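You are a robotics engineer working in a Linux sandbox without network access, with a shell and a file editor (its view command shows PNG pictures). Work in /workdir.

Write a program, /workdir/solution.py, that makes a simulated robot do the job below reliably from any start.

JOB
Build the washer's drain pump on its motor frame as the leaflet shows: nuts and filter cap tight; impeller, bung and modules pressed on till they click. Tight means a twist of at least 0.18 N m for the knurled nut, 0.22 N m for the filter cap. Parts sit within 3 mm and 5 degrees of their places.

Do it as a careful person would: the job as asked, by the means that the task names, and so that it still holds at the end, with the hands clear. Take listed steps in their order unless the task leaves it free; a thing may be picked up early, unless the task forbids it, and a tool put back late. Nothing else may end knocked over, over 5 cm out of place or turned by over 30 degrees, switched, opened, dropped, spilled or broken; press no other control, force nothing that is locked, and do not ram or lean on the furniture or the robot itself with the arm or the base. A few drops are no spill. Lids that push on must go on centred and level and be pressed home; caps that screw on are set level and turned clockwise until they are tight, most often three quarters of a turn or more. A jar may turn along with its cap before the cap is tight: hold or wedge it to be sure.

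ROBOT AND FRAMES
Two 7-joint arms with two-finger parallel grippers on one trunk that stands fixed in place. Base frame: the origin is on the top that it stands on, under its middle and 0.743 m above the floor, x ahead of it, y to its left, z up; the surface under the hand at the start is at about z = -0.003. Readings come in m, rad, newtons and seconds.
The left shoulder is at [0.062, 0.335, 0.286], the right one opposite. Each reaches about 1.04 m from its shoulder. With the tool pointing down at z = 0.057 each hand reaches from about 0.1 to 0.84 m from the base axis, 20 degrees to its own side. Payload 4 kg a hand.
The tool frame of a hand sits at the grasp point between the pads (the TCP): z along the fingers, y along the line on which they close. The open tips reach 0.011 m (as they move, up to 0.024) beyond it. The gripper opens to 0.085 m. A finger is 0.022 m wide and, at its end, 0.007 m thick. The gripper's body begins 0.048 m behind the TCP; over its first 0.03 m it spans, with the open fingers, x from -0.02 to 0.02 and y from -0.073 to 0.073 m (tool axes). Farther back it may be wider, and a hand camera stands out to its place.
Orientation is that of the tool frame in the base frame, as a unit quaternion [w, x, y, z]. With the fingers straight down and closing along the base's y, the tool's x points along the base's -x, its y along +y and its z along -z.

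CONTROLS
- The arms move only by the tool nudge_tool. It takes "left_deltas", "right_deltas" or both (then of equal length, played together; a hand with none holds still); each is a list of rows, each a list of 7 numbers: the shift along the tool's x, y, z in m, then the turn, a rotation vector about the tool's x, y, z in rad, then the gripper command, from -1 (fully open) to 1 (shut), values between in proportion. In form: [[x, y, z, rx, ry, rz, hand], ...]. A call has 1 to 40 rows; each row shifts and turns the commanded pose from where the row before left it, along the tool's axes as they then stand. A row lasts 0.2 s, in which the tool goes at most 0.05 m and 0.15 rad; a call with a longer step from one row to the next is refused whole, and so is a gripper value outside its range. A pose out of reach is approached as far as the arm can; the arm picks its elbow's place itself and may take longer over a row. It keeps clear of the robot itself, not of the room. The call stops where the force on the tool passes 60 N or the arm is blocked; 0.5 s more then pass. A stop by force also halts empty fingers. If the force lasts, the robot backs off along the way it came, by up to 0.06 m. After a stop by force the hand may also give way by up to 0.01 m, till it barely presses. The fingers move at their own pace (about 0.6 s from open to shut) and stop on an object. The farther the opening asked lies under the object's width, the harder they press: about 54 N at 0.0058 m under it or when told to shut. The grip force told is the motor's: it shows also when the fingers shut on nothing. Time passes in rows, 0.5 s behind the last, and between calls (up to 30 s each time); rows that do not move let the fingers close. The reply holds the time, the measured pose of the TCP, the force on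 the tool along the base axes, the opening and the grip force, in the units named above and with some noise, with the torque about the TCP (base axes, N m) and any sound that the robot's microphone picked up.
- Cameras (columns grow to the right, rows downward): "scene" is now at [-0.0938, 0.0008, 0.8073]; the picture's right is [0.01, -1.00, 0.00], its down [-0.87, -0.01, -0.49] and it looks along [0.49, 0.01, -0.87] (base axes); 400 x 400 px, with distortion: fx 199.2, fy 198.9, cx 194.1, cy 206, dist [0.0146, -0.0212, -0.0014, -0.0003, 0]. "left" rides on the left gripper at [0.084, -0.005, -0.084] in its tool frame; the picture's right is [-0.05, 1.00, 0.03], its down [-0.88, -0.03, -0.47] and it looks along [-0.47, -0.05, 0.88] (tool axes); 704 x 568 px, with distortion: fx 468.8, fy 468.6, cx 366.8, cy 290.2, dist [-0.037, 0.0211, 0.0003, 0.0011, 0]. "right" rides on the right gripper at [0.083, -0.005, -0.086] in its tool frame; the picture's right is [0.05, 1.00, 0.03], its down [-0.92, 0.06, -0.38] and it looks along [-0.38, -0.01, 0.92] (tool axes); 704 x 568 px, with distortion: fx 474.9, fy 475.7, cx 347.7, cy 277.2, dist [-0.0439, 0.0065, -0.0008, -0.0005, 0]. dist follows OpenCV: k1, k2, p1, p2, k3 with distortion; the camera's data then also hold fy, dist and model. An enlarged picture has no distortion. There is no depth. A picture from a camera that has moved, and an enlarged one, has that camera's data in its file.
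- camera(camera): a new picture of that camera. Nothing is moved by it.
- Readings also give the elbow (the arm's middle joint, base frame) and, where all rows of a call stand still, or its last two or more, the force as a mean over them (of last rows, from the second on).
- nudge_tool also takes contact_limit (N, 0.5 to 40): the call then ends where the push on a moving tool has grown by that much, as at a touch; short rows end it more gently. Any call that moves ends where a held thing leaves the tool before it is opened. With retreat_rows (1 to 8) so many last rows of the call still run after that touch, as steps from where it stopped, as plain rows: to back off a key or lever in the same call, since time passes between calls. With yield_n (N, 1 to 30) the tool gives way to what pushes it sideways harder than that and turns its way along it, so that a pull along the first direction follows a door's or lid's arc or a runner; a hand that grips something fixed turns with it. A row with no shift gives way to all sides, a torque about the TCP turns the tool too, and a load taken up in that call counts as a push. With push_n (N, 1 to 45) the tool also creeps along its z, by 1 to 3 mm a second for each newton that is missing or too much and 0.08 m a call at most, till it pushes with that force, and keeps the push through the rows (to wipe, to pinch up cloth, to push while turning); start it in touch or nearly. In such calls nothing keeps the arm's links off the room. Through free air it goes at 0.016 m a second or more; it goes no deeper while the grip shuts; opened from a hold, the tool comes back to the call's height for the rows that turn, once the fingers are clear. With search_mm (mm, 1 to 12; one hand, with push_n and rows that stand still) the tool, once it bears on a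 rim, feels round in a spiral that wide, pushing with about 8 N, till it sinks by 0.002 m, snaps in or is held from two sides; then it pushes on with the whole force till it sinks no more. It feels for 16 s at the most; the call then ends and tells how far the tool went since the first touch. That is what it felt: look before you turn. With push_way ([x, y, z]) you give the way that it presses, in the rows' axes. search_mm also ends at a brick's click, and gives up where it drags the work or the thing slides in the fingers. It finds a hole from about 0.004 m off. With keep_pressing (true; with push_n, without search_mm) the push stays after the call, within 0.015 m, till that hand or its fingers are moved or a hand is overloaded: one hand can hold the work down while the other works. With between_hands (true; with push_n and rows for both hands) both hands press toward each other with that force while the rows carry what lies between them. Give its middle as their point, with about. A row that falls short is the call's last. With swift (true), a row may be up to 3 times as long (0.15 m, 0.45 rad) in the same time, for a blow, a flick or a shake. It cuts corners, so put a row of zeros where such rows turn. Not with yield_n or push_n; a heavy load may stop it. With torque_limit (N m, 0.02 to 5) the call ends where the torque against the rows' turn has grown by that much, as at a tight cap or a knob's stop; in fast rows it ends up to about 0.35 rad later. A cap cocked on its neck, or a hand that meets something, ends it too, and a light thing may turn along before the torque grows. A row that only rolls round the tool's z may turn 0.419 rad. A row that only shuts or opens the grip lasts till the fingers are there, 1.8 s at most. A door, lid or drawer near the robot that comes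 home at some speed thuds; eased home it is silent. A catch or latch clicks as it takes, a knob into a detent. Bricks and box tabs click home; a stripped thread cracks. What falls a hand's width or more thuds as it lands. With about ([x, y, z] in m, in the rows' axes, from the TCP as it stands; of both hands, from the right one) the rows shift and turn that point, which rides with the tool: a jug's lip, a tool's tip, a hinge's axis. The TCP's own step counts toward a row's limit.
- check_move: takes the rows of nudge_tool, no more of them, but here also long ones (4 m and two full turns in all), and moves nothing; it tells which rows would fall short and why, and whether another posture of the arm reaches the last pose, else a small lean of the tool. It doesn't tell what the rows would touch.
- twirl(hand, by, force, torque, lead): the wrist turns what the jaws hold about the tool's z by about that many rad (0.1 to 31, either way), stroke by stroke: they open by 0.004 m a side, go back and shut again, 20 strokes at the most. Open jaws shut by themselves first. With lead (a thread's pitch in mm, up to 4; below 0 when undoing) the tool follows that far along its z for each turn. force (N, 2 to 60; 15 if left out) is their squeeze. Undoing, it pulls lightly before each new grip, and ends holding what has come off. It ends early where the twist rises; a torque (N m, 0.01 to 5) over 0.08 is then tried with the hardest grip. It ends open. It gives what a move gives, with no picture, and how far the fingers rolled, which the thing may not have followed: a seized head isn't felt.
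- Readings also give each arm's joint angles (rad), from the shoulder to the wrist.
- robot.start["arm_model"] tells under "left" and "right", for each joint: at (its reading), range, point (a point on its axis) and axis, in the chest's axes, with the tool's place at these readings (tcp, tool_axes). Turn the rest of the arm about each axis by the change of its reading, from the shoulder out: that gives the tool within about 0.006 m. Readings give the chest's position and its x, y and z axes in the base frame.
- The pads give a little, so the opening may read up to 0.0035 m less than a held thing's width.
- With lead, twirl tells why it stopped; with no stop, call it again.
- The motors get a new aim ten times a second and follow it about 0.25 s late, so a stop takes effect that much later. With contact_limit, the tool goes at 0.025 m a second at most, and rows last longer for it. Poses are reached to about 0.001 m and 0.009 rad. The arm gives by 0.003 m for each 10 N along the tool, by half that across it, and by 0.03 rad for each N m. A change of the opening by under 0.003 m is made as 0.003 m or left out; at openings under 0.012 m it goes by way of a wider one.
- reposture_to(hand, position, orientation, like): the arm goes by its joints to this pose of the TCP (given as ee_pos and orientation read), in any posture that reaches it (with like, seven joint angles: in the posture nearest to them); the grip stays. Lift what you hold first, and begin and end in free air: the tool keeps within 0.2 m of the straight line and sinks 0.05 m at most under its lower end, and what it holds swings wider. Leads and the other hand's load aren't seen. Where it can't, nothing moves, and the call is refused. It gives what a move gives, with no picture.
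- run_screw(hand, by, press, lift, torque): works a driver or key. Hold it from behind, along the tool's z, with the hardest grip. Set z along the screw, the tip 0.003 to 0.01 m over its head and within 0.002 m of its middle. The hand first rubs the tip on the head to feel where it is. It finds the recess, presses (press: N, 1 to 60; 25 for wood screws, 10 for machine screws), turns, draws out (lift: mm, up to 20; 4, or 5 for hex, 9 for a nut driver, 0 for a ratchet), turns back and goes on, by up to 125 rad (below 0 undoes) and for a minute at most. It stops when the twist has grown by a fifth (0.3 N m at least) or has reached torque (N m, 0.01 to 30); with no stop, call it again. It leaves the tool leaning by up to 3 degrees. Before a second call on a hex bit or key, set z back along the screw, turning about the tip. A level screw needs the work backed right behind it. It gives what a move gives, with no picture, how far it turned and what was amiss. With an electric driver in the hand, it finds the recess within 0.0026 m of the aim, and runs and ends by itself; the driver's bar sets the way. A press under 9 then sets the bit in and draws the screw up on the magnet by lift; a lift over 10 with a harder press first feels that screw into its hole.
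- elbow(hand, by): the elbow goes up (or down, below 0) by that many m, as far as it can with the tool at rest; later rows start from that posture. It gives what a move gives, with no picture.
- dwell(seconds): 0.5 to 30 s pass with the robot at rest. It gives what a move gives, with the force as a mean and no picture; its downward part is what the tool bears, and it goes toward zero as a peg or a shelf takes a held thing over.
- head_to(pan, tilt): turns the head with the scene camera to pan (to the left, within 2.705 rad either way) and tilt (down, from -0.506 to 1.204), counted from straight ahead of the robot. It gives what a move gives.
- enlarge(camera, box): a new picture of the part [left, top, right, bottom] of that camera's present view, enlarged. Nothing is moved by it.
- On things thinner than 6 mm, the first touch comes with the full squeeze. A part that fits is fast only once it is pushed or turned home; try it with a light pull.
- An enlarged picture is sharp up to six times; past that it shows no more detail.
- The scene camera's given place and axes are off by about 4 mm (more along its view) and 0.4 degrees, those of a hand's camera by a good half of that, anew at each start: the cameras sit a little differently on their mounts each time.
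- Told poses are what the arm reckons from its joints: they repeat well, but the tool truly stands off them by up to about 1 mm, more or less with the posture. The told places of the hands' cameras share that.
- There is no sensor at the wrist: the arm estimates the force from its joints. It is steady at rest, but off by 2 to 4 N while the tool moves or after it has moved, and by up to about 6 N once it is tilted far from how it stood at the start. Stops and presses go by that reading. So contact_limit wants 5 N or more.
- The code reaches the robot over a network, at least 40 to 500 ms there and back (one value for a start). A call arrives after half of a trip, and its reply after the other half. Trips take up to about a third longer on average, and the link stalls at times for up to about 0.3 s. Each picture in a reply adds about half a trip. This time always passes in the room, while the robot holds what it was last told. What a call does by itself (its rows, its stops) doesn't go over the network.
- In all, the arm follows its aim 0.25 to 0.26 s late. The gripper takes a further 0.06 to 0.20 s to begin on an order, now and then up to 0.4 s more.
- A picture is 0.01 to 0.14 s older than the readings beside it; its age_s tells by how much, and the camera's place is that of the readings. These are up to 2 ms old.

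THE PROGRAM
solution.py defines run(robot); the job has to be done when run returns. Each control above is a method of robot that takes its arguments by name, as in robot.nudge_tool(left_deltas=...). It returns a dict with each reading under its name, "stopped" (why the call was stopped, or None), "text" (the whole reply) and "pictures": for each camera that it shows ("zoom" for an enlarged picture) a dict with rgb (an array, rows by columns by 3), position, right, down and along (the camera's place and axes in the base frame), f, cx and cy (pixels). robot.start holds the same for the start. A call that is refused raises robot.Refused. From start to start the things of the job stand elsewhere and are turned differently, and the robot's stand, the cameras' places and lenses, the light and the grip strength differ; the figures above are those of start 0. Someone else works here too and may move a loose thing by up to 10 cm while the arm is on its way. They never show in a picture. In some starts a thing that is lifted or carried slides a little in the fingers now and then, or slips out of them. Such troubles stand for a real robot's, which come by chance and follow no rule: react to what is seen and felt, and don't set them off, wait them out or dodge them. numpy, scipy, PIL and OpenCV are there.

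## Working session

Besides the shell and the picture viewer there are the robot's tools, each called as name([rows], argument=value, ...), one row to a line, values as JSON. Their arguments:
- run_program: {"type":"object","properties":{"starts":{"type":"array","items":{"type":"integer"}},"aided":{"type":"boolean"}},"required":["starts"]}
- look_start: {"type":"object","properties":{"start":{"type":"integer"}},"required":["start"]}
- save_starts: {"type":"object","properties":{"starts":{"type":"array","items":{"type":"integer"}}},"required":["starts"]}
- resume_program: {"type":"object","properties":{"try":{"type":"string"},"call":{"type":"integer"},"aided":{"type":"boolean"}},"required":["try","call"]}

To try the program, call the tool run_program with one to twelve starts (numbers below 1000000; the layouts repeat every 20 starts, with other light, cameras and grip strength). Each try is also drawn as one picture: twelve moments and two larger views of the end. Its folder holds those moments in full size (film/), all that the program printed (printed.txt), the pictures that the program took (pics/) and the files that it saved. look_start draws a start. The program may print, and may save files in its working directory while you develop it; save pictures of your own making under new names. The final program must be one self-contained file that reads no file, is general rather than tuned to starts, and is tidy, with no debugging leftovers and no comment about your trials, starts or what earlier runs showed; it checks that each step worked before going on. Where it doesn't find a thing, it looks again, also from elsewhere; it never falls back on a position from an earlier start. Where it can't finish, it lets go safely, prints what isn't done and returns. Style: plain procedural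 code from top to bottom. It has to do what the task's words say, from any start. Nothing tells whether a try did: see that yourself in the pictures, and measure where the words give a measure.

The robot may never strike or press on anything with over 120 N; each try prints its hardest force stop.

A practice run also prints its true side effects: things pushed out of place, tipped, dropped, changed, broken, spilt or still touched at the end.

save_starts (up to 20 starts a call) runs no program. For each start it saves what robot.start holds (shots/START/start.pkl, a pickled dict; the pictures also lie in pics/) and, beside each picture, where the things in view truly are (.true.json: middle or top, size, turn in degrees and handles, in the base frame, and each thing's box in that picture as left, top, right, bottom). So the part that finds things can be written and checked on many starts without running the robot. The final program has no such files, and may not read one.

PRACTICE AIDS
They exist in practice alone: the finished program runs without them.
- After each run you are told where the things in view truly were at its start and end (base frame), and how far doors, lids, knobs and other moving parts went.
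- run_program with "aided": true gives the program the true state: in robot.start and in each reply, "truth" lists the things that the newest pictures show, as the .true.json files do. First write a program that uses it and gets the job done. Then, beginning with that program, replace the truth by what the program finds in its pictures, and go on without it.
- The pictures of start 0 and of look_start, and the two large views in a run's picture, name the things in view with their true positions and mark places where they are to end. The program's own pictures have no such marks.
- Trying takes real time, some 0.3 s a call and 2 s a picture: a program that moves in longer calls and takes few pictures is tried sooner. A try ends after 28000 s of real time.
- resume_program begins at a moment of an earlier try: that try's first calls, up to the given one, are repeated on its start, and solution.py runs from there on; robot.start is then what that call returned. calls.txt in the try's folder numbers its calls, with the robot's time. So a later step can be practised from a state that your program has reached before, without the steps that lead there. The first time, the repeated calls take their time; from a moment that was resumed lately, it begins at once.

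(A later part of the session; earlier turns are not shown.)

```bash
cd /workdir && wc -l src/*.py && cat mk && cat dev/wrap.py && ls runs | tail -5
```

```text
   161 src/10_geom.py
    81 src/20_parts.py
    25 src/25_hand.py
   113 src/30_fit.py
   266 src/35_find.py
   116 src/37_map.py
   242 src/40_motion.py
    58 src/50_look.py
   163 src/60_survey.py
   186 src/70_plan.py
   124 src/80_track.py
   162 src/85_hold.py
   293 src/90_fit.py
  1990 total
#!/bin/bash
# mk [stop] [resume checkpoint]
cd /workdir; cat src/*.py dev/wrap.py > solution.py
[ -n "$1" ] && echo "_STOP=$1" >> solution.py
[ -n "$2" ] && echo "_RESUME='/workdir/runs/$2'" >> solution.py
python -m py_compile solution.py


# ---- dev logging wrapper
import pickle as _pickle, time as _time, os as _os, copy as _copy
np.set_printoptions(precision=2,suppress=True,linewidth=200)
_LOG=open('log.pkl','wb'); _NOTES=open('notes.txt','w'); _N=[0]
def note(*a):
    print(f"[{_N[0]} {state['reply']['time_s']:.0f}s]",*a,file=_NOTES,flush=True)
_STD=('time_s','left_','right_','chest','head','left j','right j')
def extra(r): return [l for l in r['text'].split('\n') if not l.startswith(_STD)]
def checkpoint():
    k=sum(bool(p.get('fitted')) for p in parts)
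    _pickle.dump((world,arms,parts,{n:state[n] for n in ('cameras','chest')},_N[0]),open(f'ck{k:02d}.pkl','wb')); note('CHECKPOINT',k)
    if k>=_STOP: raise _Done()
class _Done(BaseException): pass
_RESUME=None; _LOST=None; _STOP=99
def resumed(): return bool(_RESUME)
_wake=wake
def wake(robot):
    if not _RESUME: return _wake(robot)
    w,a,p,st,_N[0]=_pickle.load(open(_RESUME,'rb')); world['blue side']=1; world.update(w); arms.update(a); parts[:]=p; [q.setdefault('doubted',[]) for q in p]; state.update(st,clicked=False,robot=robot,reply=robot.start)
    if 'time_s' not in robot.start: call('dwell',seconds=0.5)
    if _LOST:
        for h in HANDS: reckon_aim(h,True); arms[h]['opening']=min(float(reading(h,'grip_width')),OPEN)
        [q for q in parts if not q['fitted']][0].update(pose=None,last=np.array([*_LOST,world['level']]),examined=False)
def _pack(r):
    r=dict(r); r['pictures']={k:dict(p,rgb=cv2.imencode('.png',np.asarray(p['rgb']),[cv2.IMWRITE_PNG_COMPRESSION,1])[1]) for k,p in r.get('pictures',{}).items()}; return r
class _Spy:
    def __init__(s,r): s.r=r; s.start=r.start; s.Refused=r.Refused; _pickle.dump(('start',{},_pack(r.start)),_LOG)
    def __getattr__(s,n):
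        def f(**k):
            _N[0]+=1
            try: r=getattr(s.r,n)(**k)
            except s.r.Refused as e: _pickle.dump((n,k,str(e)),_LOG); note('REFUSED',n,e); raise
            _pickle.dump((n,k,_pack(r)),_LOG); _LOG.flush(); return r
        return f
_run=run
def run(robot):
    try: _run(_Spy(robot))
    except _Done: pass
038_start70
038_start71
038_start76
039_start64
040_start64
```

```bash
cd /workdir && cat src/10_geom.py src/20_parts.py src/25_hand.py
```

```text
from contextlib import suppress

import cv2
import numpy as np
from scipy import ndimage
from scipy.optimize import least_squares
from scipy.spatial.transform import Rotation

MM = 0.001
X, Y, Z = np.eye(3)
HANDS = ("left", "right")


# ---------------------------------------------------------------- poses (4 x 4 matrices)

def turn(vector):
    return cv2.Rodrigues(np.asarray(vector, float))[0]


def turn_vector(matrix):
    return Rotation.from_matrix(matrix[:3, :3]).as_rotvec()


def pose(place=(0, 0, 0), axes=np.eye(3)):
    result = np.eye(4)
    result[:3, :3], result[:3, 3] = axes, place
    return result


def spin(vector):
    return pose(axes=turn(vector))


def inverse(a):
    return pose(-a[:3, :3].T @ a[:3, 3], a[:3, :3].T)


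def apply(a, points):
    return points @ a[:3, :3].T + a[:3, 3]


def raised(a, height):
    return pose(height * Z) @ a


def yaw_of(a):
    return np.arctan2(a[1, 0], a[0, 0])


def wrap(angle, period=2 * np.pi):
    return (angle + period / 2) % period - period / 2


def length(vectors):
    return np.linalg.norm(vectors, axis=-1)


def unit(vectors):
    return vectors / (length(vectors)[..., None] + 1e-12)


def gap(a, b):
    """Distance and angle between two poses."""
    return length(a[:3, 3] - b[:3, 3]), length(turn_vector(inverse(a) @ b))


# ---------------------------------------------------------------- shapes
# A shape is a list of convex solids. Each has corner points, bounding planes, the planes of
# its bore (if any) and rims: closed runs of points that show as edges from one side.

def circle(radius, height, count=40):
    angles = np.arange(count) * 2 * np.pi / count
    return np.c_[radius * np.cos(angles), radius * np.sin(angles), np.full(count, float(height))]


def oblong(half_x, half_y, height):
    return np.array([[half_x, half_y, height], [-half_x, half_y, height],
                     [-half_x, -half_y, height], [half_x, -half_y, height]], float)


def walls(outline):
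    normals = unit(np.cross(np.roll(outline, -1, 0) - outline, Z))
    return np.c_[normals, -(normals * outline).sum(1)]


def solid(points, outline, low, high, bore, rims, at):
    planes = np.vstack([walls(outline), [0, 0, 1, -high], [0, 0, -1, low]])
    body = dict(points=np.vstack(points), planes=planes, rims=rims,
                bore=np.zeros((0, 4)) if bore is None else walls(bore))
    return placed([body], pose((*at, 0)))


def disc(radius, low, high, bevel=0.0, bore=0.0, at=(0, 0)):
    points = [circle(radius - bevel, low), circle(radius, low + bevel),
              circle(radius, high - bevel), circle(radius - bevel, high)]
    rims = []
    for height, side in ((high, 1), (low, -1)):
        rings = {(radius, bevel), (radius - bevel, 0.0)} | ({(bore, 0.9), (bore + 0.9, 0.0)} if bore else set())
        rims += [(circle(size, height - side * sunk), side * Z) for size, sunk in sorted(rings)]
    return solid(points, circle(radius - bevel / 2, 0, 20), low, high,
                 circle(1.02 * bore + 0.9, 0, 20) if bore else None, rims, at)


def block(size_x, size_y, low, high, rounding=0.0, hole=(0, 0), at=(0, 0)):
    half_x, half_y = size_x / 2 - rounding, size_y / 2 - rounding
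    core = np.vstack([oblong(half_x, half_y, low + rounding), oblong(half_x, half_y, high - rounding)])
    ball = np.vstack([circle(np.cos(a), np.sin(a), 12) for a in np.radians(range(-90, 91, 30))])
    points = (core[:, None] + rounding * ball).reshape(-1, 3) if rounding else core
    edge = 0.7 * rounding
    rims = []
    for height, side in ((high, 1), (low, -1)):
        if rounding < 0.7:
            rims.append((oblong(half_x + edge, half_y + edge, height - side * (rounding - edge)), side * Z))
        if hole[0]:
            rims.append((oblong(hole[0] / 2, hole[1] / 2, height), side * Z))
    return solid([points], oblong(half_x + edge, half_y + edge, 0), low + rounding - edge,
                 high - rounding + edge, oblong(hole[0] / 2, hole[1] / 2, 0) if hole[0] else None, rims, at)


def placed(shape, a, scale=1.0):
    a = a * [scale, scale, scale, 1]
    back = np.linalg.inv(a)

    def moved(planes):
        return planes @ back / length(planes @ back[:, :3])[:, None]
    return [dict(points=apply(a, body["points"]), planes=moved(body["planes"]), bore=moved(body["bore"]),
                 rims=[(apply(a, rim), a[:3, :3] @ side / scale) for rim, side in body["rims"]])
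            for body in shape]


def pair(shape):
    """The shape and its mirror image across the plane x = 0."""
    return shape + placed(shape, pose(axes=np.diag([-1, 1, 1])))


def corners(shape):
    return np.vstack([body["points"] for body in shape])


def hidden(points, eye, shape, owner=None):
    """Which points the solids hide from the eye; owner names a solid that a point ignores."""
    result = np.zeros(len(points), bool)
    rays = unit(eye - points)
    for index, body in enumerate(shape):
        middle = body["points"].mean(0)
        reach = length(body["points"] - middle).max()
        near = ~result & (length(np.cross(middle - points, rays)) < reach)
        near = np.flatnonzero(near if owner is None else near & (owner != index))
        normals, offsets = body["planes"][:, :3], body["planes"][:, 3] + 0.08 * MM
        slope = rays[near] @ normals.T + 1e-12
        crossing = -(points[near] @ normals.T + offsets) / slope
        enters = np.where(slope < 0, crossing, 0).max(1, initial=0)
        leaves = np.where(slope > 0, crossing, 9).min(1, initial=9)
        blocked = leaves > enters
        if len(body["bore"]):
            ends = points[near] + np.array([enters, leaves])[..., None] * rays[near]
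            blocked &= (ends @ body["bore"][:, :3].T + body["bore"][:, 3]).max((0, 2), initial=0) > 0.08 * MM
        result[near] = blocked
    return result


# ---------------------------------------------------------------- the kit
# Sizes are in mm at scale 1. Each part stands on z = 0 the way up that it is fitted. The
# frame's x runs to the right along its length, its y to the back, away from the sockets.

def ring(radius, bore, height):
    return disc(radius, 0, height, 0.5, bore)


SLOPE = np.radians(61)
SHAPES = {
    "frame": (block(209.2, 117.4, 0, 10, 1, at=(0, -9.1)) + block(156, 58, 10, 24, 0.5) + disc(3, 23, 42, 0.9)
              + pair(disc(3.7, 10, 11.3, at=(95, 40)) + disc(3.7, 10, 11.3, at=(95, -58.1))
                     + block(13, 13, 22, 54, 1.2, at=(29.7, 0)) + disc(7, 24, 56, at=(66, 0))
                     + disc(3, 55, 101.5, 0.8, at=(66, 0)) + block(26, 20, 10, 20, 1, at=(40, -55))
                     + block(9.3, 3.5, 19, 30, 0.7, at=(40, -55)))),
    "leaflet": placed(block(424, 304, -4, 0, at=(0, 152)), pose(2 * Z, turn(SLOPE * X))),
    "rotor": disc(11.5, 0, 29, 1) + disc(4, 28, 55, 0.5) + disc(3, 54, 64, 0.9),
    "coil": (block(28.2, 28.2, 0, 1.8, 0.3, (16.3, 16.3)) + block(27.1, 27.1, 1.8, 26.2, 0.3, (16.3, 16.3))
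             + block(28.2, 28.2, 26.2, 28, 0.3, (16.3, 16.3))),
    "plate": block(158, 58, 0, 8, 0.3) + disc(19.4, 7, 21, 0.5, 16.6) + pair(disc(10, 7, 16, 0.5, 3.5, at=(66, 0))),
    "gasket": ring(28, 20, 8),
    "seal": ring(11, 4.3, 11),
    "impeller": disc(7.5, 0, 14, 1) + block(31, 3, 0.6, 12.6, 0.7) + block(3, 31, 0.6, 12.6, 0.7),
    "housing": (ring(26, 19.9, 62) + block(156, 22, 0, 6, 0.3) + pair(disc(3.9, 5.9, 6.1, at=(66, 0)))
                + block(18, 30, 1.5, 19.4, 1, at=(0, -37.5)) + disc(4, 18, 29.5, 0.8, at=(0, -45))
                + placed(disc(11, 22, 53.5, 0.5) + disc(12, 46, 49), pose(30 * Z, turn(-np.pi / 2 * X)))),
    "buffer": ring(9, 3.5, 9),
    "nut": disc(13, 4.5, 15, 0.5, 3.4) + disc(7, 0, 5, 0.5, 3.4),
    "filter": disc(18.8, 0, 45, 1),
    "cap": disc(29.5, 0, 28, 1) + block(43.3, 12, 27, 42, 2),
    "capacitor": block(22, 15, 0, 26, 1.9),
    "cut-out": block(22, 15, 0, 26, 1.9),
    "bung": disc(8, 0, 18, 1),
}

# Ranges of hue (degrees), colour strength and brightness, all taken against the bench top.
ANY = (-999, 999)
PAINTS = {
    "red": ((0, 58), (0.45, 9), ANY),
    "copper": ((10, 62), (0.3, 9), (-9, -0.1)),
    "orange": ((38, 82), (0.45, 9), ANY),
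    "yellow": ((63, 96), (0.3, 9), ANY),
    "brass": ((56, 94), (0.3, 9), ANY),
    "green": ((140, 220), (0.1, 0.5), (-9, -0.2)),
    "teal": ((186, 225), (0.28, 9), ANY),
    "blue": ((222, 262), (0.25, 9), ANY),
    "card": ((30, 95), (0.2, 9), ANY),
    "wood": ((15, 95), (0.11, 0.7), (-0.14, 9)),
    "cream": ((40, 130), (0.09, 0.35), (0, 9)),
    "white": (ANY, (-9, 0.3), (0.14, 9)),
    "black": (ANY, (-9, 0.17), (-9, -0.42)),
}

# Per kind: its paints, how far its edges count without them, the width and height of the patch
# that it makes from above, the share of a turn after which it looks the same (0 if it is round),
# and which of its own directions may point down when it lies on the bench.
KINDS = {
    "frame": dict(paints="green", plain=0.6, patch=(190, 10), period=1, downs=[-Z]),
    "cap": dict(paints="blue", plain=0, patch=(58, 22), period=1 / 2, downs=[-Z, X, Y, unit(0.51 * Y + 0.86 * Z)]),
    "gasket": dict(paints="red", plain=0, patch=(80, 5), period=0, downs=[-Z]),
    "capacitor": dict(paints="blue", plain=0, patch=(23, 10), period=1 / 2, downs=[Y, X, -Z]),
    "cut-out": dict(paints="red", plain=0, patch=(23, 10), period=1 / 2, downs=[Y, X, -Z]),
    "seal": dict(paints="teal", plain=0, patch=(22, 7), period=0, downs=[-Z, Y]),
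    "bung": dict(paints="orange", plain=0.1, patch=(16, 12), period=0, downs=[-Z, Y]),
    "impeller": dict(paints="yellow", plain=0.2, patch=(22, 10), period=1 / 4, downs=[-Z, Z, unit(X + Y)]),
    "nut": dict(paints="brass", plain=0.2, patch=(26, 12), period=0, downs=[-Z, Z, Y]),
    "coil": dict(paints="copper cream white", plain=0.4, patch=(30, 20), period=1 / 4, downs=[-Z, Y]),
    "plate": dict(paints="cream white", plain=0.7, patch=(100, 12), period=1 / 2, downs=[-Z, Z]),
    "filter": dict(paints="white", plain=0.8, patch=(38, 36), period=0, downs=[-Z, Y]),
    "rotor": dict(paints="black", plain=0.2, patch=(23, 18), period=0, downs=[-Z, Y]),
    "buffer": dict(paints="black", plain=0.2, patch=(18, 6), period=0, downs=[-Z, Y]),
    "housing": dict(paints="black", plain=1, patch=(44, 50), period=1, downs=[-Z, *unit(np.array(
        [[0.52, -0.73, 0.45], [-0.52, -0.73, 0.45], [0.6, 0.57, 0.56], [-0.6, 0.57, 0.56]])), Z]),
}
# The share of the outline that usually shows, for the kinds whose edges are faint.
FAINT = {"housing": 0.65, "cap": 0.8, "plate": 0.9}
MODULES = ("capacitor", "cut-out")
CLICKS = MODULES + ("impeller", "bung")
THREADS = {"nut": (1.0, 0.33), "cap": (3.0, 0.38)}


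def tip_reach(opening):
    """How far the finger tips stand beyond the TCP at this opening."""
    return np.sqrt(0.0575 ** 2 - (opening / 2 - 0.0057) ** 2) - 0.033


def finger_shape(opening):
    """Both fingers with their links, in the tool's frame."""
    tip, pad = tip_reach(opening) / MM, opening / 2 / MM
    knuckle, root = np.array([0, pad + 25.5, tip - 51]), np.array([0, 53 + 0.25 * pad, -66 - 0.5 * pad])
    along = unit(knuckle - root)
    finger = (block(22, 7.5, tip - 38, tip, at=(0, pad + 3.75))
              + block(15, 8, tip - 40, tip - 6, at=(0, pad + 10))
              + block(31, 17, -62, tip - 36, at=(0, pad + 7.5))
              + placed(block(30, 16, -8, length(knuckle - root) + 8),
                       pose(root, np.array([X, np.cross(along, X), along]).T)))
    return placed(finger + placed(finger, spin(np.pi * Z)), np.eye(4), MM)


def wrist_shape(mount):
    """The gripper's body, the wrist and what rides on them, in the tool's frame."""
    body = (block(42, 100, -100, -58) + disc(44, -330, -98) + block(24, 40, -126, -86, at=(-45, 0))
            + block(50, 100, -165, -125, at=(55, 0)) + block(50, 12, -130, -100, at=(60, 0)))
    return placed(body, np.eye(4), MM) + placed(block(28, 28, -32, -2), mount, MM)
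```

```bash
cd /workdir && cat src/40_motion.py src/50_look.py
```

```text
# ---------------------------------------------------------------- moving the arms

OPEN = 0.085
STRETCH = 0.716
STIFFNESS = 2700
WRIST = -0.31 * Z
DOWN = pose(axes=np.diag([-1.0, 1.0, -1.0]))
state = {}
arms = {}


class Trouble(Exception):
    """A step did not go as intended."""


def call(control, **arguments):
    try:
        reply = getattr(state["robot"], control)(**arguments)
    except state["robot"].Refused as refusal:
        raise Trouble(f"{control} was refused: {refusal}") from None
    state["last"] = reply
    if "time_s" in reply:
        state["reply"] = reply
    state["clicked"] |= any(sound in str(reply.get("heard")) for sound in ("snap", "click"))
    return reply


def reading(hand, name):
    return np.array(state["reply"][f"{hand}_{name}"], float)


def tool(hand):
    return pose(reading(hand, "ee_pos"), Rotation.from_quat(np.roll(reading(hand, "orientation"), -1)).as_matrix())


def downward(place, yaw=0.0, lean=0.0):
    """A tool pose that points down, its camera looking towards yaw; lean tips the camera's side up."""
    return pose(place, turn(yaw * Z)) @ DOWN @ spin(lean * Y)


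def other(hand):
    return HANDS[hand == "left"]


def shoulder(hand):
    return apply(state["chest"], arms[hand]["model"]["point"][1])


def heading_of(hand, place):
    return np.arctan2(*(place - shoulder(hand))[1::-1])


def forward(hand, joints):
    """The tool's pose at these joint angles, and a point on and the direction of each joint's axis."""
    model = arms[hand]["model"]
    chain, points, axes = state["chest"], [], []
    for point, axis, angle in zip(model["point"], model["axis"], joints - model["at"]):
        points.append(apply(chain, point))
        axes.append(chain[:3, :3] @ axis)
        rotation = turn(axis * angle)
        chain = chain @ pose(point - rotation @ point, rotation)
    return chain @ pose(model["tcp"], model["tool_axes"].T), np.array(points), np.array(axes)


def off_mast(points):
    """Distances from the head's mast, which leans back between the arms."""
    return length(np.cross(points - 0.11 * Z, unit(Z - 0.25 * X)))


def posture(hand, target, margin=0.1):
    """Joint angles, elbow up, that reach the target clear of the mast and the joints' ends; None if there are none."""
    model = arms[hand]["model"]
    wrist = apply(inverse(state["chest"]) @ target, WRIST) - model["point"][1]
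    if not 0.24 < length(wrist) < STRETCH - 0.1 * margin:
        return None
    heading = np.arctan2(wrist[1], wrist[0]) * model["axis"][0, 2]
    joints = np.array([heading, 0.5, 0, 1.6, 0, 1.04, 0])
    joints[6] = yaw_of(inverse(forward(hand, joints)[0]) @ target) * np.sign(model["axis"][6] @ model["tool_axes"][2])
    for _ in range(25):
        now, points, axes = forward(hand, joints)
        miss = np.r_[target[:3, 3] - now[:3, 3], 0.3 * cv2.Rodrigues(target[:3, :3] @ now[:3, :3].T)[0][:, 0]]
        if length(miss) < 0.2 * MM:
            joints = wrap(joints)
            slack = np.minimum(joints - model["range"][:, 0], model["range"][:, 1] - joints)
            clear = off_mast(np.linspace(points[3], points[5], 8)).min() > 0.15 + 0.2 * margin
            return joints if clear and (slack > margin * np.array([1, 1, 1, 0.3, 1, 1, 3])).all() else None
        slopes = np.vstack([np.cross(axes, now[:3, 3] - points).T, 0.3 * axes.T]) * [1, 1, 0, 1, 1, 1, 1]
        step = slopes.T @ np.linalg.solve(slopes @ slopes.T + 1e-5 * np.eye(6), miss)
        joints = joints + step * min(1, 0.5 / np.abs(step).max())
    return None


def between(start, end, share):
    return pose(start[:3, 3] + share * (end[:3, 3] - start[:3, 3]),
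                start[:3, :3] @ turn(share * turn_vector(inverse(start) @ end)))


def line(start, end, stride=0.045, swing=0.14):
    """Poses from just after start to end, in even steps."""
    count = int(max(np.divide(gap(start, end), (stride, swing)))) + 1
    return [between(start, end, share) for share in np.arange(1, count + 1) / count]


def aim(hand):
    """The pose that the arm is commanded to. The readings scatter round it, and rows start from it."""
    return arms[hand]["aim"]


def reckon_aim(hand, anew, push=0.0):
    """Refine the aim with the latest reading, or take it anew from the reading and the downward push."""
    arm, now = arms[hand], raised(tool(hand), -push / STIFFNESS)
    anew = anew or np.greater(gap(now, arm["aim"]), (0.003, 0.03)).any()
    arm["readings"] = 1 if anew else min(arm["readings"] + 1, 6)
    arm["aim"] = now if anew else between(arm["aim"], now, 1 / arm["readings"])


def rows_for(hand, poses):
    steps = [inverse(before) @ after for before, after in zip([aim(hand)] + poses, poses)]
    return [np.r_[step[:3, 3], turn_vector(step), 1 - 2 * arms[hand]["opening"] / OPEN].tolist() for step in steps]


def follow(hand, poses, opening=None, **options):
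    """Send the tool through these poses, one row each. Returns the reply."""
    if opening is not None:
        arms[hand]["opening"] = float(np.clip(opening, 0, OPEN))
    rows = rows_for(hand, poses)
    for first in range(0, len(rows), 40):
        reply = call("nudge_tool", **{f"{hand}_deltas": rows[first:first + 40]}, **options)
        if reply["stopped"]:
            break
    if arms[hand]["hold"] and "left the tool" in str(reply["stopped"]):
        arms[hand]["hold"]["gone"] = True
    moved, arms[hand]["aim"] = poses[-1] is not aim(hand), poses[-1]
    if "push_n" in options:
        reckon_aim(hand, True, reading(hand, "wrist_force")[2])
    elif reply["stopped"] or moved and not options:
        reckon_aim(hand, bool(reply["stopped"]))
    return reply


def move(hand, target, opening=None, stride=0.045, **options):
    return follow(hand, line(aim(hand), target, stride) + [target], opening, **options)


def cruise(hand, poses, opening=None):
    """Follow poses on which nothing should stop the hand."""
    stopped = follow(hand, poses + poses[-1:], opening)["stopped"]
    if stopped:
        raise Trouble(stopped)


def push(hand, poses, force, **options):
    """Follow the poses while pressing straight down. Returns whether the robot ended the push."""
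    reply = follow(hand, poses, push_n=force, push_way=(-aim(hand)[2, :3]).tolist(), **options)
    note("push", force, options, reading(hand, "wrist_force"), tool(hand)[:3, 3] / MM, extra(reply))
    return bool(reply["stopped"])


def grip(hand, opening):
    follow(hand, [aim(hand)], opening)
    return float(reading(hand, "grip_width"))


def swing_path(hand, target, goal):
    """Poses from the tool to the target round the shoulder, turning the wrist the way its joint allows."""
    start, now = aim(hand), reading(hand, "joint angles")
    ends = np.array([start[:3, 3], target[:3, 3]]) - shoulder(hand)
    radii, headings = length(ends[:, :2]), np.arctan2(ends[:, 1], ends[:, 0])
    sweep = length([radii.max() * (headings[1] - headings[0]), radii[1] - radii[0], ends[1, 2] - ends[0, 2]])
    between = [forward(hand, now + share * (goal - now))[0] for share in np.linspace(0, 1, 13)]
    count = int(max(sweep / 0.04, sum(gap(a, b)[1] for a, b in zip(between, between[1:])) / 0.13)) + 1
    path = []
    for share in np.arange(1, count) / count:
        radius, heading, height = (np.interp(share, [0, 1], v) for v in (radii, headings, ends[:, 2]))
        path.append(pose(shoulder(hand) + [radius * np.cos(heading), radius * np.sin(heading), height],
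                         forward(hand, now + share * (goal - now))[0][:3, :3]))
    return [start] + path + [target]


def within_reach(hand, target):
    """The target, drawn in towards the shoulder if the arm is too short for it."""
    wrist = apply(target, WRIST) - shoulder(hand)
    excess = length(wrist[:2]) - np.sqrt(max((STRETCH - 0.006) ** 2 - wrist[2] ** 2, 0.04))
    return pose(-max(excess, 0) * unit(wrist * [1, 1, 0])) @ target


def draped(hand, path, points):
    """The path lifted into one arc on which these points of the tool clear all that is on the bench."""
    roof = np.maximum(obstacles()[-1], 0.06) + 0.018
    lifts = [max(0, depths_in(roof, apply(step, points)).max()) for step in path]
    heights = np.array([step[2, 3] for step in path]) + lifts
    heights = np.maximum(heights, ndimage.maximum_filter1d(heights * (np.array(lifts) > 0), 3))
    heights = np.minimum(np.maximum.accumulate(heights), np.maximum.accumulate(heights[::-1])[::-1])
    return [within_reach(hand, raised(step, height - step[2, 3])) for step, height in zip(path, heights)]


def reposture(hand, target, joints):
    """Let the arm go by its joints to the target, in the posture nearest to these joint angles."""
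    call("reposture_to", hand=hand, position=target[:3, 3].tolist(), like=joints.tolist(),
         orientation=np.roll(Rotation.from_matrix(target[:3, :3]).as_quat(), 1).tolist())
    reckon_aim(hand, True)


def travel(hand, target, opening=None):
    """Take the hand and its load up, across and down to the target."""
    goal = posture(hand, target, 0)
    if goal is None:
        raise Trouble(f"the {hand} arm does not reach")
    widths = [float(reading(hand, "grip_width"))] + ([] if opening is None else [opening])
    points, hold = [hand_points(hand, width) for width in widths], arms[hand]["hold"]
    if hold:
        points.append(apply(hold["pose"], skin(shape_of(hold["part"]["kind"]), 0.008)) + 0.005 * Z)
    arc = draped(hand, swing_path(hand, target, goal), np.vstack(points))
    if gap(aim(hand), arc[0])[0] > 0.008:
        cruise(hand, line(aim(hand), arc[0]))
    path = [step for before, after in zip([aim(hand)] + arc[1:], arc[1:]) for step in line(before, after, 0.049, 0.148)]
    samples = path[::-1][::1 + len(path) // 40][::-1]
    if "every row is in reach" in call("check_move", **{f"{hand}_deltas": rows_for(hand, samples)})["text"]:
        cruise(hand, path, opening)
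    else:
        note("check_move", state["last"]["text"][:300])
    if np.greater(gap(tool(hand), arc[-1]), (0.012, 0.06)).any():
        top = max(max(step[2, 3] for step in arc), world["level"] + 0.3)
        high = [within_reach(hand, raised(step, top - step[2, 3])) for step in swing_path(hand, target, goal)]
        move(hand, high[0], opening)
        try:
            reposture(hand, high[-1], goal)
        except Trouble:
            for step in high[4::4] + high[-1:]:
                cruise(hand, line(aim(hand), step))
    # Left to itself, the elbow may sag sideways until it is close to the mast.
    if abs(reading(hand, "joint angles")[2]) > 0.2 and off_mast(reading(hand, "elbow")) < 0.2:
        before = reading(hand, "elbow")
        call("elbow", hand=hand, by=0.2)
        note("elbow", before, reading(hand, "elbow"), forward(hand, goal)[1][3], (tool(hand) - aim(hand))[:3, 3] / MM)
        reckon_aim(hand, True)
    if gap(aim(hand), target)[0] > 0.002:
        cruise(hand, line(aim(hand), target, 0.03))
    if np.greater(gap(tool(hand), target), (0.006, 0.05)).any():
        raise Trouble(f"the {hand} hand did not get to its place")


# ---------------------------------------------------------------- looking

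def camera_pose(picture):
    axes = np.array([picture["right"], picture["down"], picture["along"]]).T
    return pose(picture["position"], Rotation.from_matrix(axes).as_matrix())


def lens(camera):
    """What a camera would see now, without taking a picture."""
    picture = state["cameras"][camera]
    eye = tool(camera) @ arms[camera]["mount"] @ arms[camera]["trim"] if camera in HANDS else camera_pose(picture)
    return dict(rgb=picture["rgb"], f=picture["f"], centre=np.array([picture["cx"], picture["cy"]]), eye=eye)


def look(camera, points=None, margin=0.0):
    """Take a view: the whole field, or enlarged to hold these points and a margin round them."""
    whole = lens(camera)
    size = np.array(whole["rgb"].shape[1::-1], float)
    middle, share = size / 2, 1.0
    if points is not None:
        pixels = np.clip(project(whole, points), 0, size)
        border = margin * whole["f"] / length(points - whole["eye"][:3, 3]).min()
        share = np.clip(((np.ptp(pixels, axis=0) + 2 * border) / size).max(), 1 / 6, 1)
        middle = np.clip((pixels.min(0) + pixels.max(0)) / 2, share * size / 2, size - share * size / 2)
    box = np.clip(np.r_[middle - share * size / 2, middle + share * size / 2], 0, np.r_[size, size])
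    picture = call("enlarge", camera=camera, box=box.tolist())["pictures"]["zoom"]
    view = dict(rgb=picture["rgb"], tones=cv2.GaussianBlur(tones(picture["rgb"]), (0, 0), 0.8), f=picture["f"],
                centre=np.array([picture["cx"], picture["cy"]]), eye=camera_pose(picture), fingers=[])
    if camera in HANDS:
        view["hand"] = camera
        view["tool"] = view["eye"] @ inverse(arms[camera]["mount"])
        view["eye"] = view["eye"] @ arms[camera]["trim"]
        view["fingers"] = placed(finger_shape(float(reading(camera, "grip_width"))), view["tool"])
    return view


def eye_on(hand, point, distance, yaw, lean):
    """The tool pose at which the hand's camera has the point in clear view at that distance."""
    eye = downward((0, 0, 0), yaw, lean) @ arms[hand]["mount"]
    return downward(point - apply(eye, distance * unit(Z - 0.1 * Y)), yaw, lean)


def wake(robot):
    """Take over the readings that the robot starts with."""
    start = robot.start
    state.update(robot=robot, reply=start, clicked=False, cameras=dict(start["pictures"]),
                 chest=pose(start["chest position"], Rotation.from_matrix(np.transpose(start["chest axes"])).as_matrix()))
    for camera in HANDS + ("scene",):
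        if camera not in state["cameras"]:
            state["cameras"][camera] = call("camera", camera=camera)["pictures"][camera]
    for hand in HANDS:
        model = {name: np.array(value, float) for name, value in start["arm_model"][hand].items()}
        model.update(axis=unit(model["axis"]), tool_axes=Rotation.from_matrix(model["tool_axes"]).as_matrix())
        arms[hand] = dict(model=model, opening=OPEN, trim=np.eye(4), hold=None,
                          mount=inverse(tool(hand)) @ camera_pose(state["cameras"][hand]))
        reckon_aim(hand, True)
```

```bash
cd /workdir && cat src/85_hold.py
```

```text
# ---------------------------------------------------------------- holding a part
# An arm's hold has the part, its pose in the tool's frame, and how it looked when it was gripped.

SQUEEZES = {"gasket": 6 * MM, "seal": 3.5 * MM, "buffer": 3 * MM}


def pinched(kind, grasp, width):
    """A part's shape between the jaws, which squeeze rubber rings oval."""
    strain = np.clip(0.75 * (1 - width / width_of(kind)), 0, 0.05) * (kind in SQUEEZES)
    across, along = grasp[:3, 1], np.cross(grasp[:3, 1], Z)
    return placed(shape_of(kind), pose(axes=np.eye(3) + strain * (0.4 * np.outer(along, along) - np.outer(across, across))))


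def take(part, hand, grasp):
    """Grip a part and lift it."""
    kind, (span, _) = part["kind"], jaws_for(part["kind"], part["pose"])
    opening, closed = span + 0.008, span - SQUEEZES.get(kind, 0.01)
    # The spout of a housing on its side is in the way from above, so there the hand comes along its fingers.
    back = pose(HOVER * (-(part["pose"] @ grasp)[:3, 2] if kind == "housing" else Z))
    park(other(hand))
    travel(hand, back @ part["pose"] @ grasp, opening)
    sight(hand, part)
    target = part["pose"] @ grasp
    move(hand, raised(back @ target, -0.005))
    move(hand, target, stride=0.005, contact_limit=8)
    if tool(hand)[2, 3] - target[2, 3] > 0.0025:
        note("blocked at", (tool(hand)[:3, 3] - target[:3, 3]) / MM)
        move(hand, back @ target)
        part["barred"].append((hand, target))
        raise Trouble(f"the fingers met something on the way to the {kind}")
    if kind == "gasket":
        # This soft ring holds only if the tips reach right down, so they feel for what it lies on.
        move(hand, raised(target, -0.01), stride=0.002, contact_limit=6)
        move(hand, raised(target, tool(hand)[2, 3] - target[2, 3] + tip_reach(closed) - tip_reach(opening) + 0.5 * MM))
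    width = grip(hand, closed)
    view = look(hand, corners(shape_of(kind, part["pose"])), 0.012)
    shape, ray = pinched(kind, grasp, width), part["pose"][:3, 3] - view["eye"][:3, 3]
    # The flatter the view, the less the bench's height tells about the part's distance.
    lift = 0.15 * MM * (ray[:2] @ ray[:2]) / ray[2] ** 2
    where, support = fit([view], shape, part["pose"], [2 * MM, 2 * MM, lift, 0.002, 0.002, 0.05], things(part))
    note("gripped %.1f of %.1f, %.0f N, %.2f" % (width / MM, span / MM, reading(hand, "grip_force"), support), (inverse(target) @ tool(hand))[:3, 3] / MM, (inverse(target) @ (where - part["pose"]))[:3, 3] / MM)
    if support < 0.3 and kind != "gasket" or not -0.008 < width - span < 0.002:
        grip(hand, opening)
        move(hand, back @ target, stride=0.02)
        part["barred"].append((hand, target))
        lose(part, part["pose"][:3, 3], "is not between the fingers")
    looks, support = fit([view], shape, where, [MM] * 3 + [0.02] * 3, things(part), 0.6 * MM)
    arms[hand]["hold"] = dict(part=part, shape=shape, span=span, width=width, gone=False, tries=0,
                              support=support, looks=inverse(view["tool"]) @ looks,
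                              pose=inverse(view["tool"]) @ (part["pose"] if kind == "gasket" else where))
    part["pose"] = None
    move(hand, raised(aim(hand), 0.04), stride=0.008)
    check_hold(hand)


def drag(part, hand, touch, way):
    """Drag a part by that way with the shut fingers on its top, and see where it comes to lie."""
    park(other(hand))
    travel(hand, raised(part["pose"] @ touch, HOVER), 0.04)
    sight(hand, part)
    target, middle = part["pose"] @ touch, apply(part["pose"], middle_of(part["kind"]))
    follow(hand, [raised(target, HOVER - 0.005)] * 4, 0)
    move(hand, raised(target, -0.012), stride=0.004, contact_limit=6)
    note("drag from", (tool(hand) - target)[:3, 3] / MM)
    part.update(pose=None, last=middle + way, barred=[])
    if tool(hand)[2, 3] < target[2, 3] + 0.006:
        push(hand, [aim(hand)] * 3 + line(aim(hand), pose(way) @ aim(hand), 0.004), 8)
    note("dragged", (tool(hand) - target)[:3, 3] / MM, reading(hand, "wrist_force"), part["last"] / MM, extra(state["reply"]))
    move(hand, raised(tool(hand), HOVER), stride=0.01)
    find_again(part)


def outline_gap(view, shape, a, b):
    """How far apart the outlines lie that a shape has in the view at two poses."""
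    first, second = ((project(view, apply(where, corners(shape))) @ circle(1, 0)[:, :2].T).max(0) for where in (a, b))
    return np.abs(first - second).max() * gap(view["eye"], a)[0] / view["f"]


def slip_seen(view, hold):
    """How a held part has moved in the tool's frame since it was gripped; None if it does not show."""
    shape, covers = hold["shape"], things()
    before = view["tool"] @ hold["looks"]
    share, seen = paint_share(view, placed(shape, view["tool"] @ hold["pose"]), "red", covers)
    if seen < 0.5:
        note("hidden %.2f" % seen)
        return np.eye(4)
    if hold["part"]["kind"] == "gasket":
        note("gasket share %.2f" % share)
        return np.eye(4) if share > 0.25 else None
    _, kept = fit([view], shape, before, [0.05 * MM] * 3 + [0.002] * 3, covers, 0.4 * MM)
    note("kept %.2f/%.2f" % (kept, hold["support"]))
    if kept > 0.85 * hold["support"]:
        return np.eye(4)
    pinch = view["tool"] @ pose((tip_reach(hold["width"]) - 0.004) * Z)
    across, best = unit(pinch[:3, 1] * [1, 1, 0]), []
    for tilts, play in (([0], 0.002), ([0, -0.2, 0.2, -0.45, 0.45, -0.8, 0.8], 0.15)):
        fits = [fit([view], shape, raised(pinch @ spin(tilt * Y) @ inverse(pinch) @ before, shift),
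                    [0.1 * MM, 0.3 * MM, 3 * MM, play / 15, play, play / 15], covers,
                    axes=np.c_[np.cross(across, Z), across, Z], pivot=(inverse(before) @ pinch)[:3, 3])
                for tilt in tilts for shift in (0, -0.004, -0.009, 0.004, 0.009)]
        best.append(max(fits, key=lambda entry: entry[1] - np.dot(gap(entry[0], before), (8, 0.2))))
    (slid, _), (swung, support) = best
    note("slip %.2f %.2f" % (best[0][1], support), (slid - before)[:3, 3] / MM, np.degrees(turn_vector(inverse(view["tool"]) @ swung @ inverse(hold["looks"]))), "gap %.2f" % (outline_gap(view, shape, slid, swung) / MM))
    if max(support, kept) < 0.5 * hold["support"]:
        return None
    # Light and shade shift the edges a little, which must not pass for a swing.
    where = swung if outline_gap(view, shape, slid, swung) > 0.7 * MM else slid
    return inverse(view["tool"]) @ where @ inverse(hold["looks"]) if support > kept + 0.1 else np.eye(4)


def check_hold(hand, strict=True):
    """See how the part now sits in the fingers. Returns its pose in the tool's frame."""
    hold = arms[hand]["hold"]
    slip = slip_seen(look(hand, corners(shape_of(hold["part"]["kind"], tool(hand) @ hold["pose"])), 0.012), hold)
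    if slip is None and hold["gone"] or reading(hand, "grip_width") < hold["width"] - 0.005:
        release(hand, None)
        lose(hold["part"], np.r_[tool(hand)[:2, 3], world["level"]], "slipped out of the fingers")
    if slip is not None:
        hold.update(pose=slip @ hold["pose"], looks=slip @ hold["looks"])
    elif strict:
        raise Trouble(f"the {hold['part']['kind']} has swung round in the fingers")
    return hold["pose"]


def release(hand, where):
    """Take the push off, open the fingers and draw them up from the part, which stays at that pose."""
    part, span = arms[hand]["hold"]["part"], arms[hand]["hold"]["span"]
    if tool(hand)[2, 3] - aim(hand)[2, 3] > MM:
        move(hand, tool(hand))
    # The gasket clings to the pads; stretched round the collar, it stays behind as they rise.
    grip(hand, span + (0.026 if part["kind"] == "gasket" else 0.006))
    arms[hand]["hold"], part["pose"] = None, where
    clear = raised(aim(hand), 0.02)
    cruise(hand, line(aim(hand), clear, 0.004) + line(clear, within_reach(hand, raised(aim(hand), HOVER)), 0.02))


def set_down(hand, goal):
    """Put the held part on the bench."""
    kind = arms[hand]["hold"]["part"]["kind"]
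    travel(hand, raised(leaving(kind, goal, inverse(arms[hand]["hold"]["pose"])), 0.035))
    move(hand, raised(leaving(kind, goal, inverse(check_hold(hand, False))), 0.028))
    move(hand, raised(aim(hand), -0.032), stride=0.003, contact_limit=6)
    release(hand, goal)


def let_go(hand):
    """Put down on a free spot whatever the hand still holds; what does not come away is left where it is."""
    if not arms[hand]["hold"]:
        return
    held, maps, kind = check_hold(hand, False), obstacles(), arms[hand]["hold"]["part"]["kind"]
    arms[hand]["hold"]["tries"] += 1
    if arms[hand]["hold"]["tries"] > 2:
        return release(hand, tool(hand) @ held)
    points = hand_points(hand, arms[hand]["hold"]["span"] + 0.006)
    downs = [turn(angle * Z) @ down for down in KINDS[kind]["downs"]
             for angle in np.arange(0, 6.2, 7 if down[2] else 2 * np.pi * (KINDS[kind]["period"] or 1 / 12))]
    rests = [resting(kind, spot, down, yaw) for spot in free_spots(maps) for down in downs for yaw in np.arange(12) * np.pi / 6]
    arms[hand]["hold"]["part"]["examined"] = False
    set_down(hand, min(rests, key=lambda rest: effort(hand, leaving(kind, rest, inverse(held)), maps, points)
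                       - 0.4 * rest[2, 2] + 9 * (not is_free(kind, rest, maps[4]))))
```

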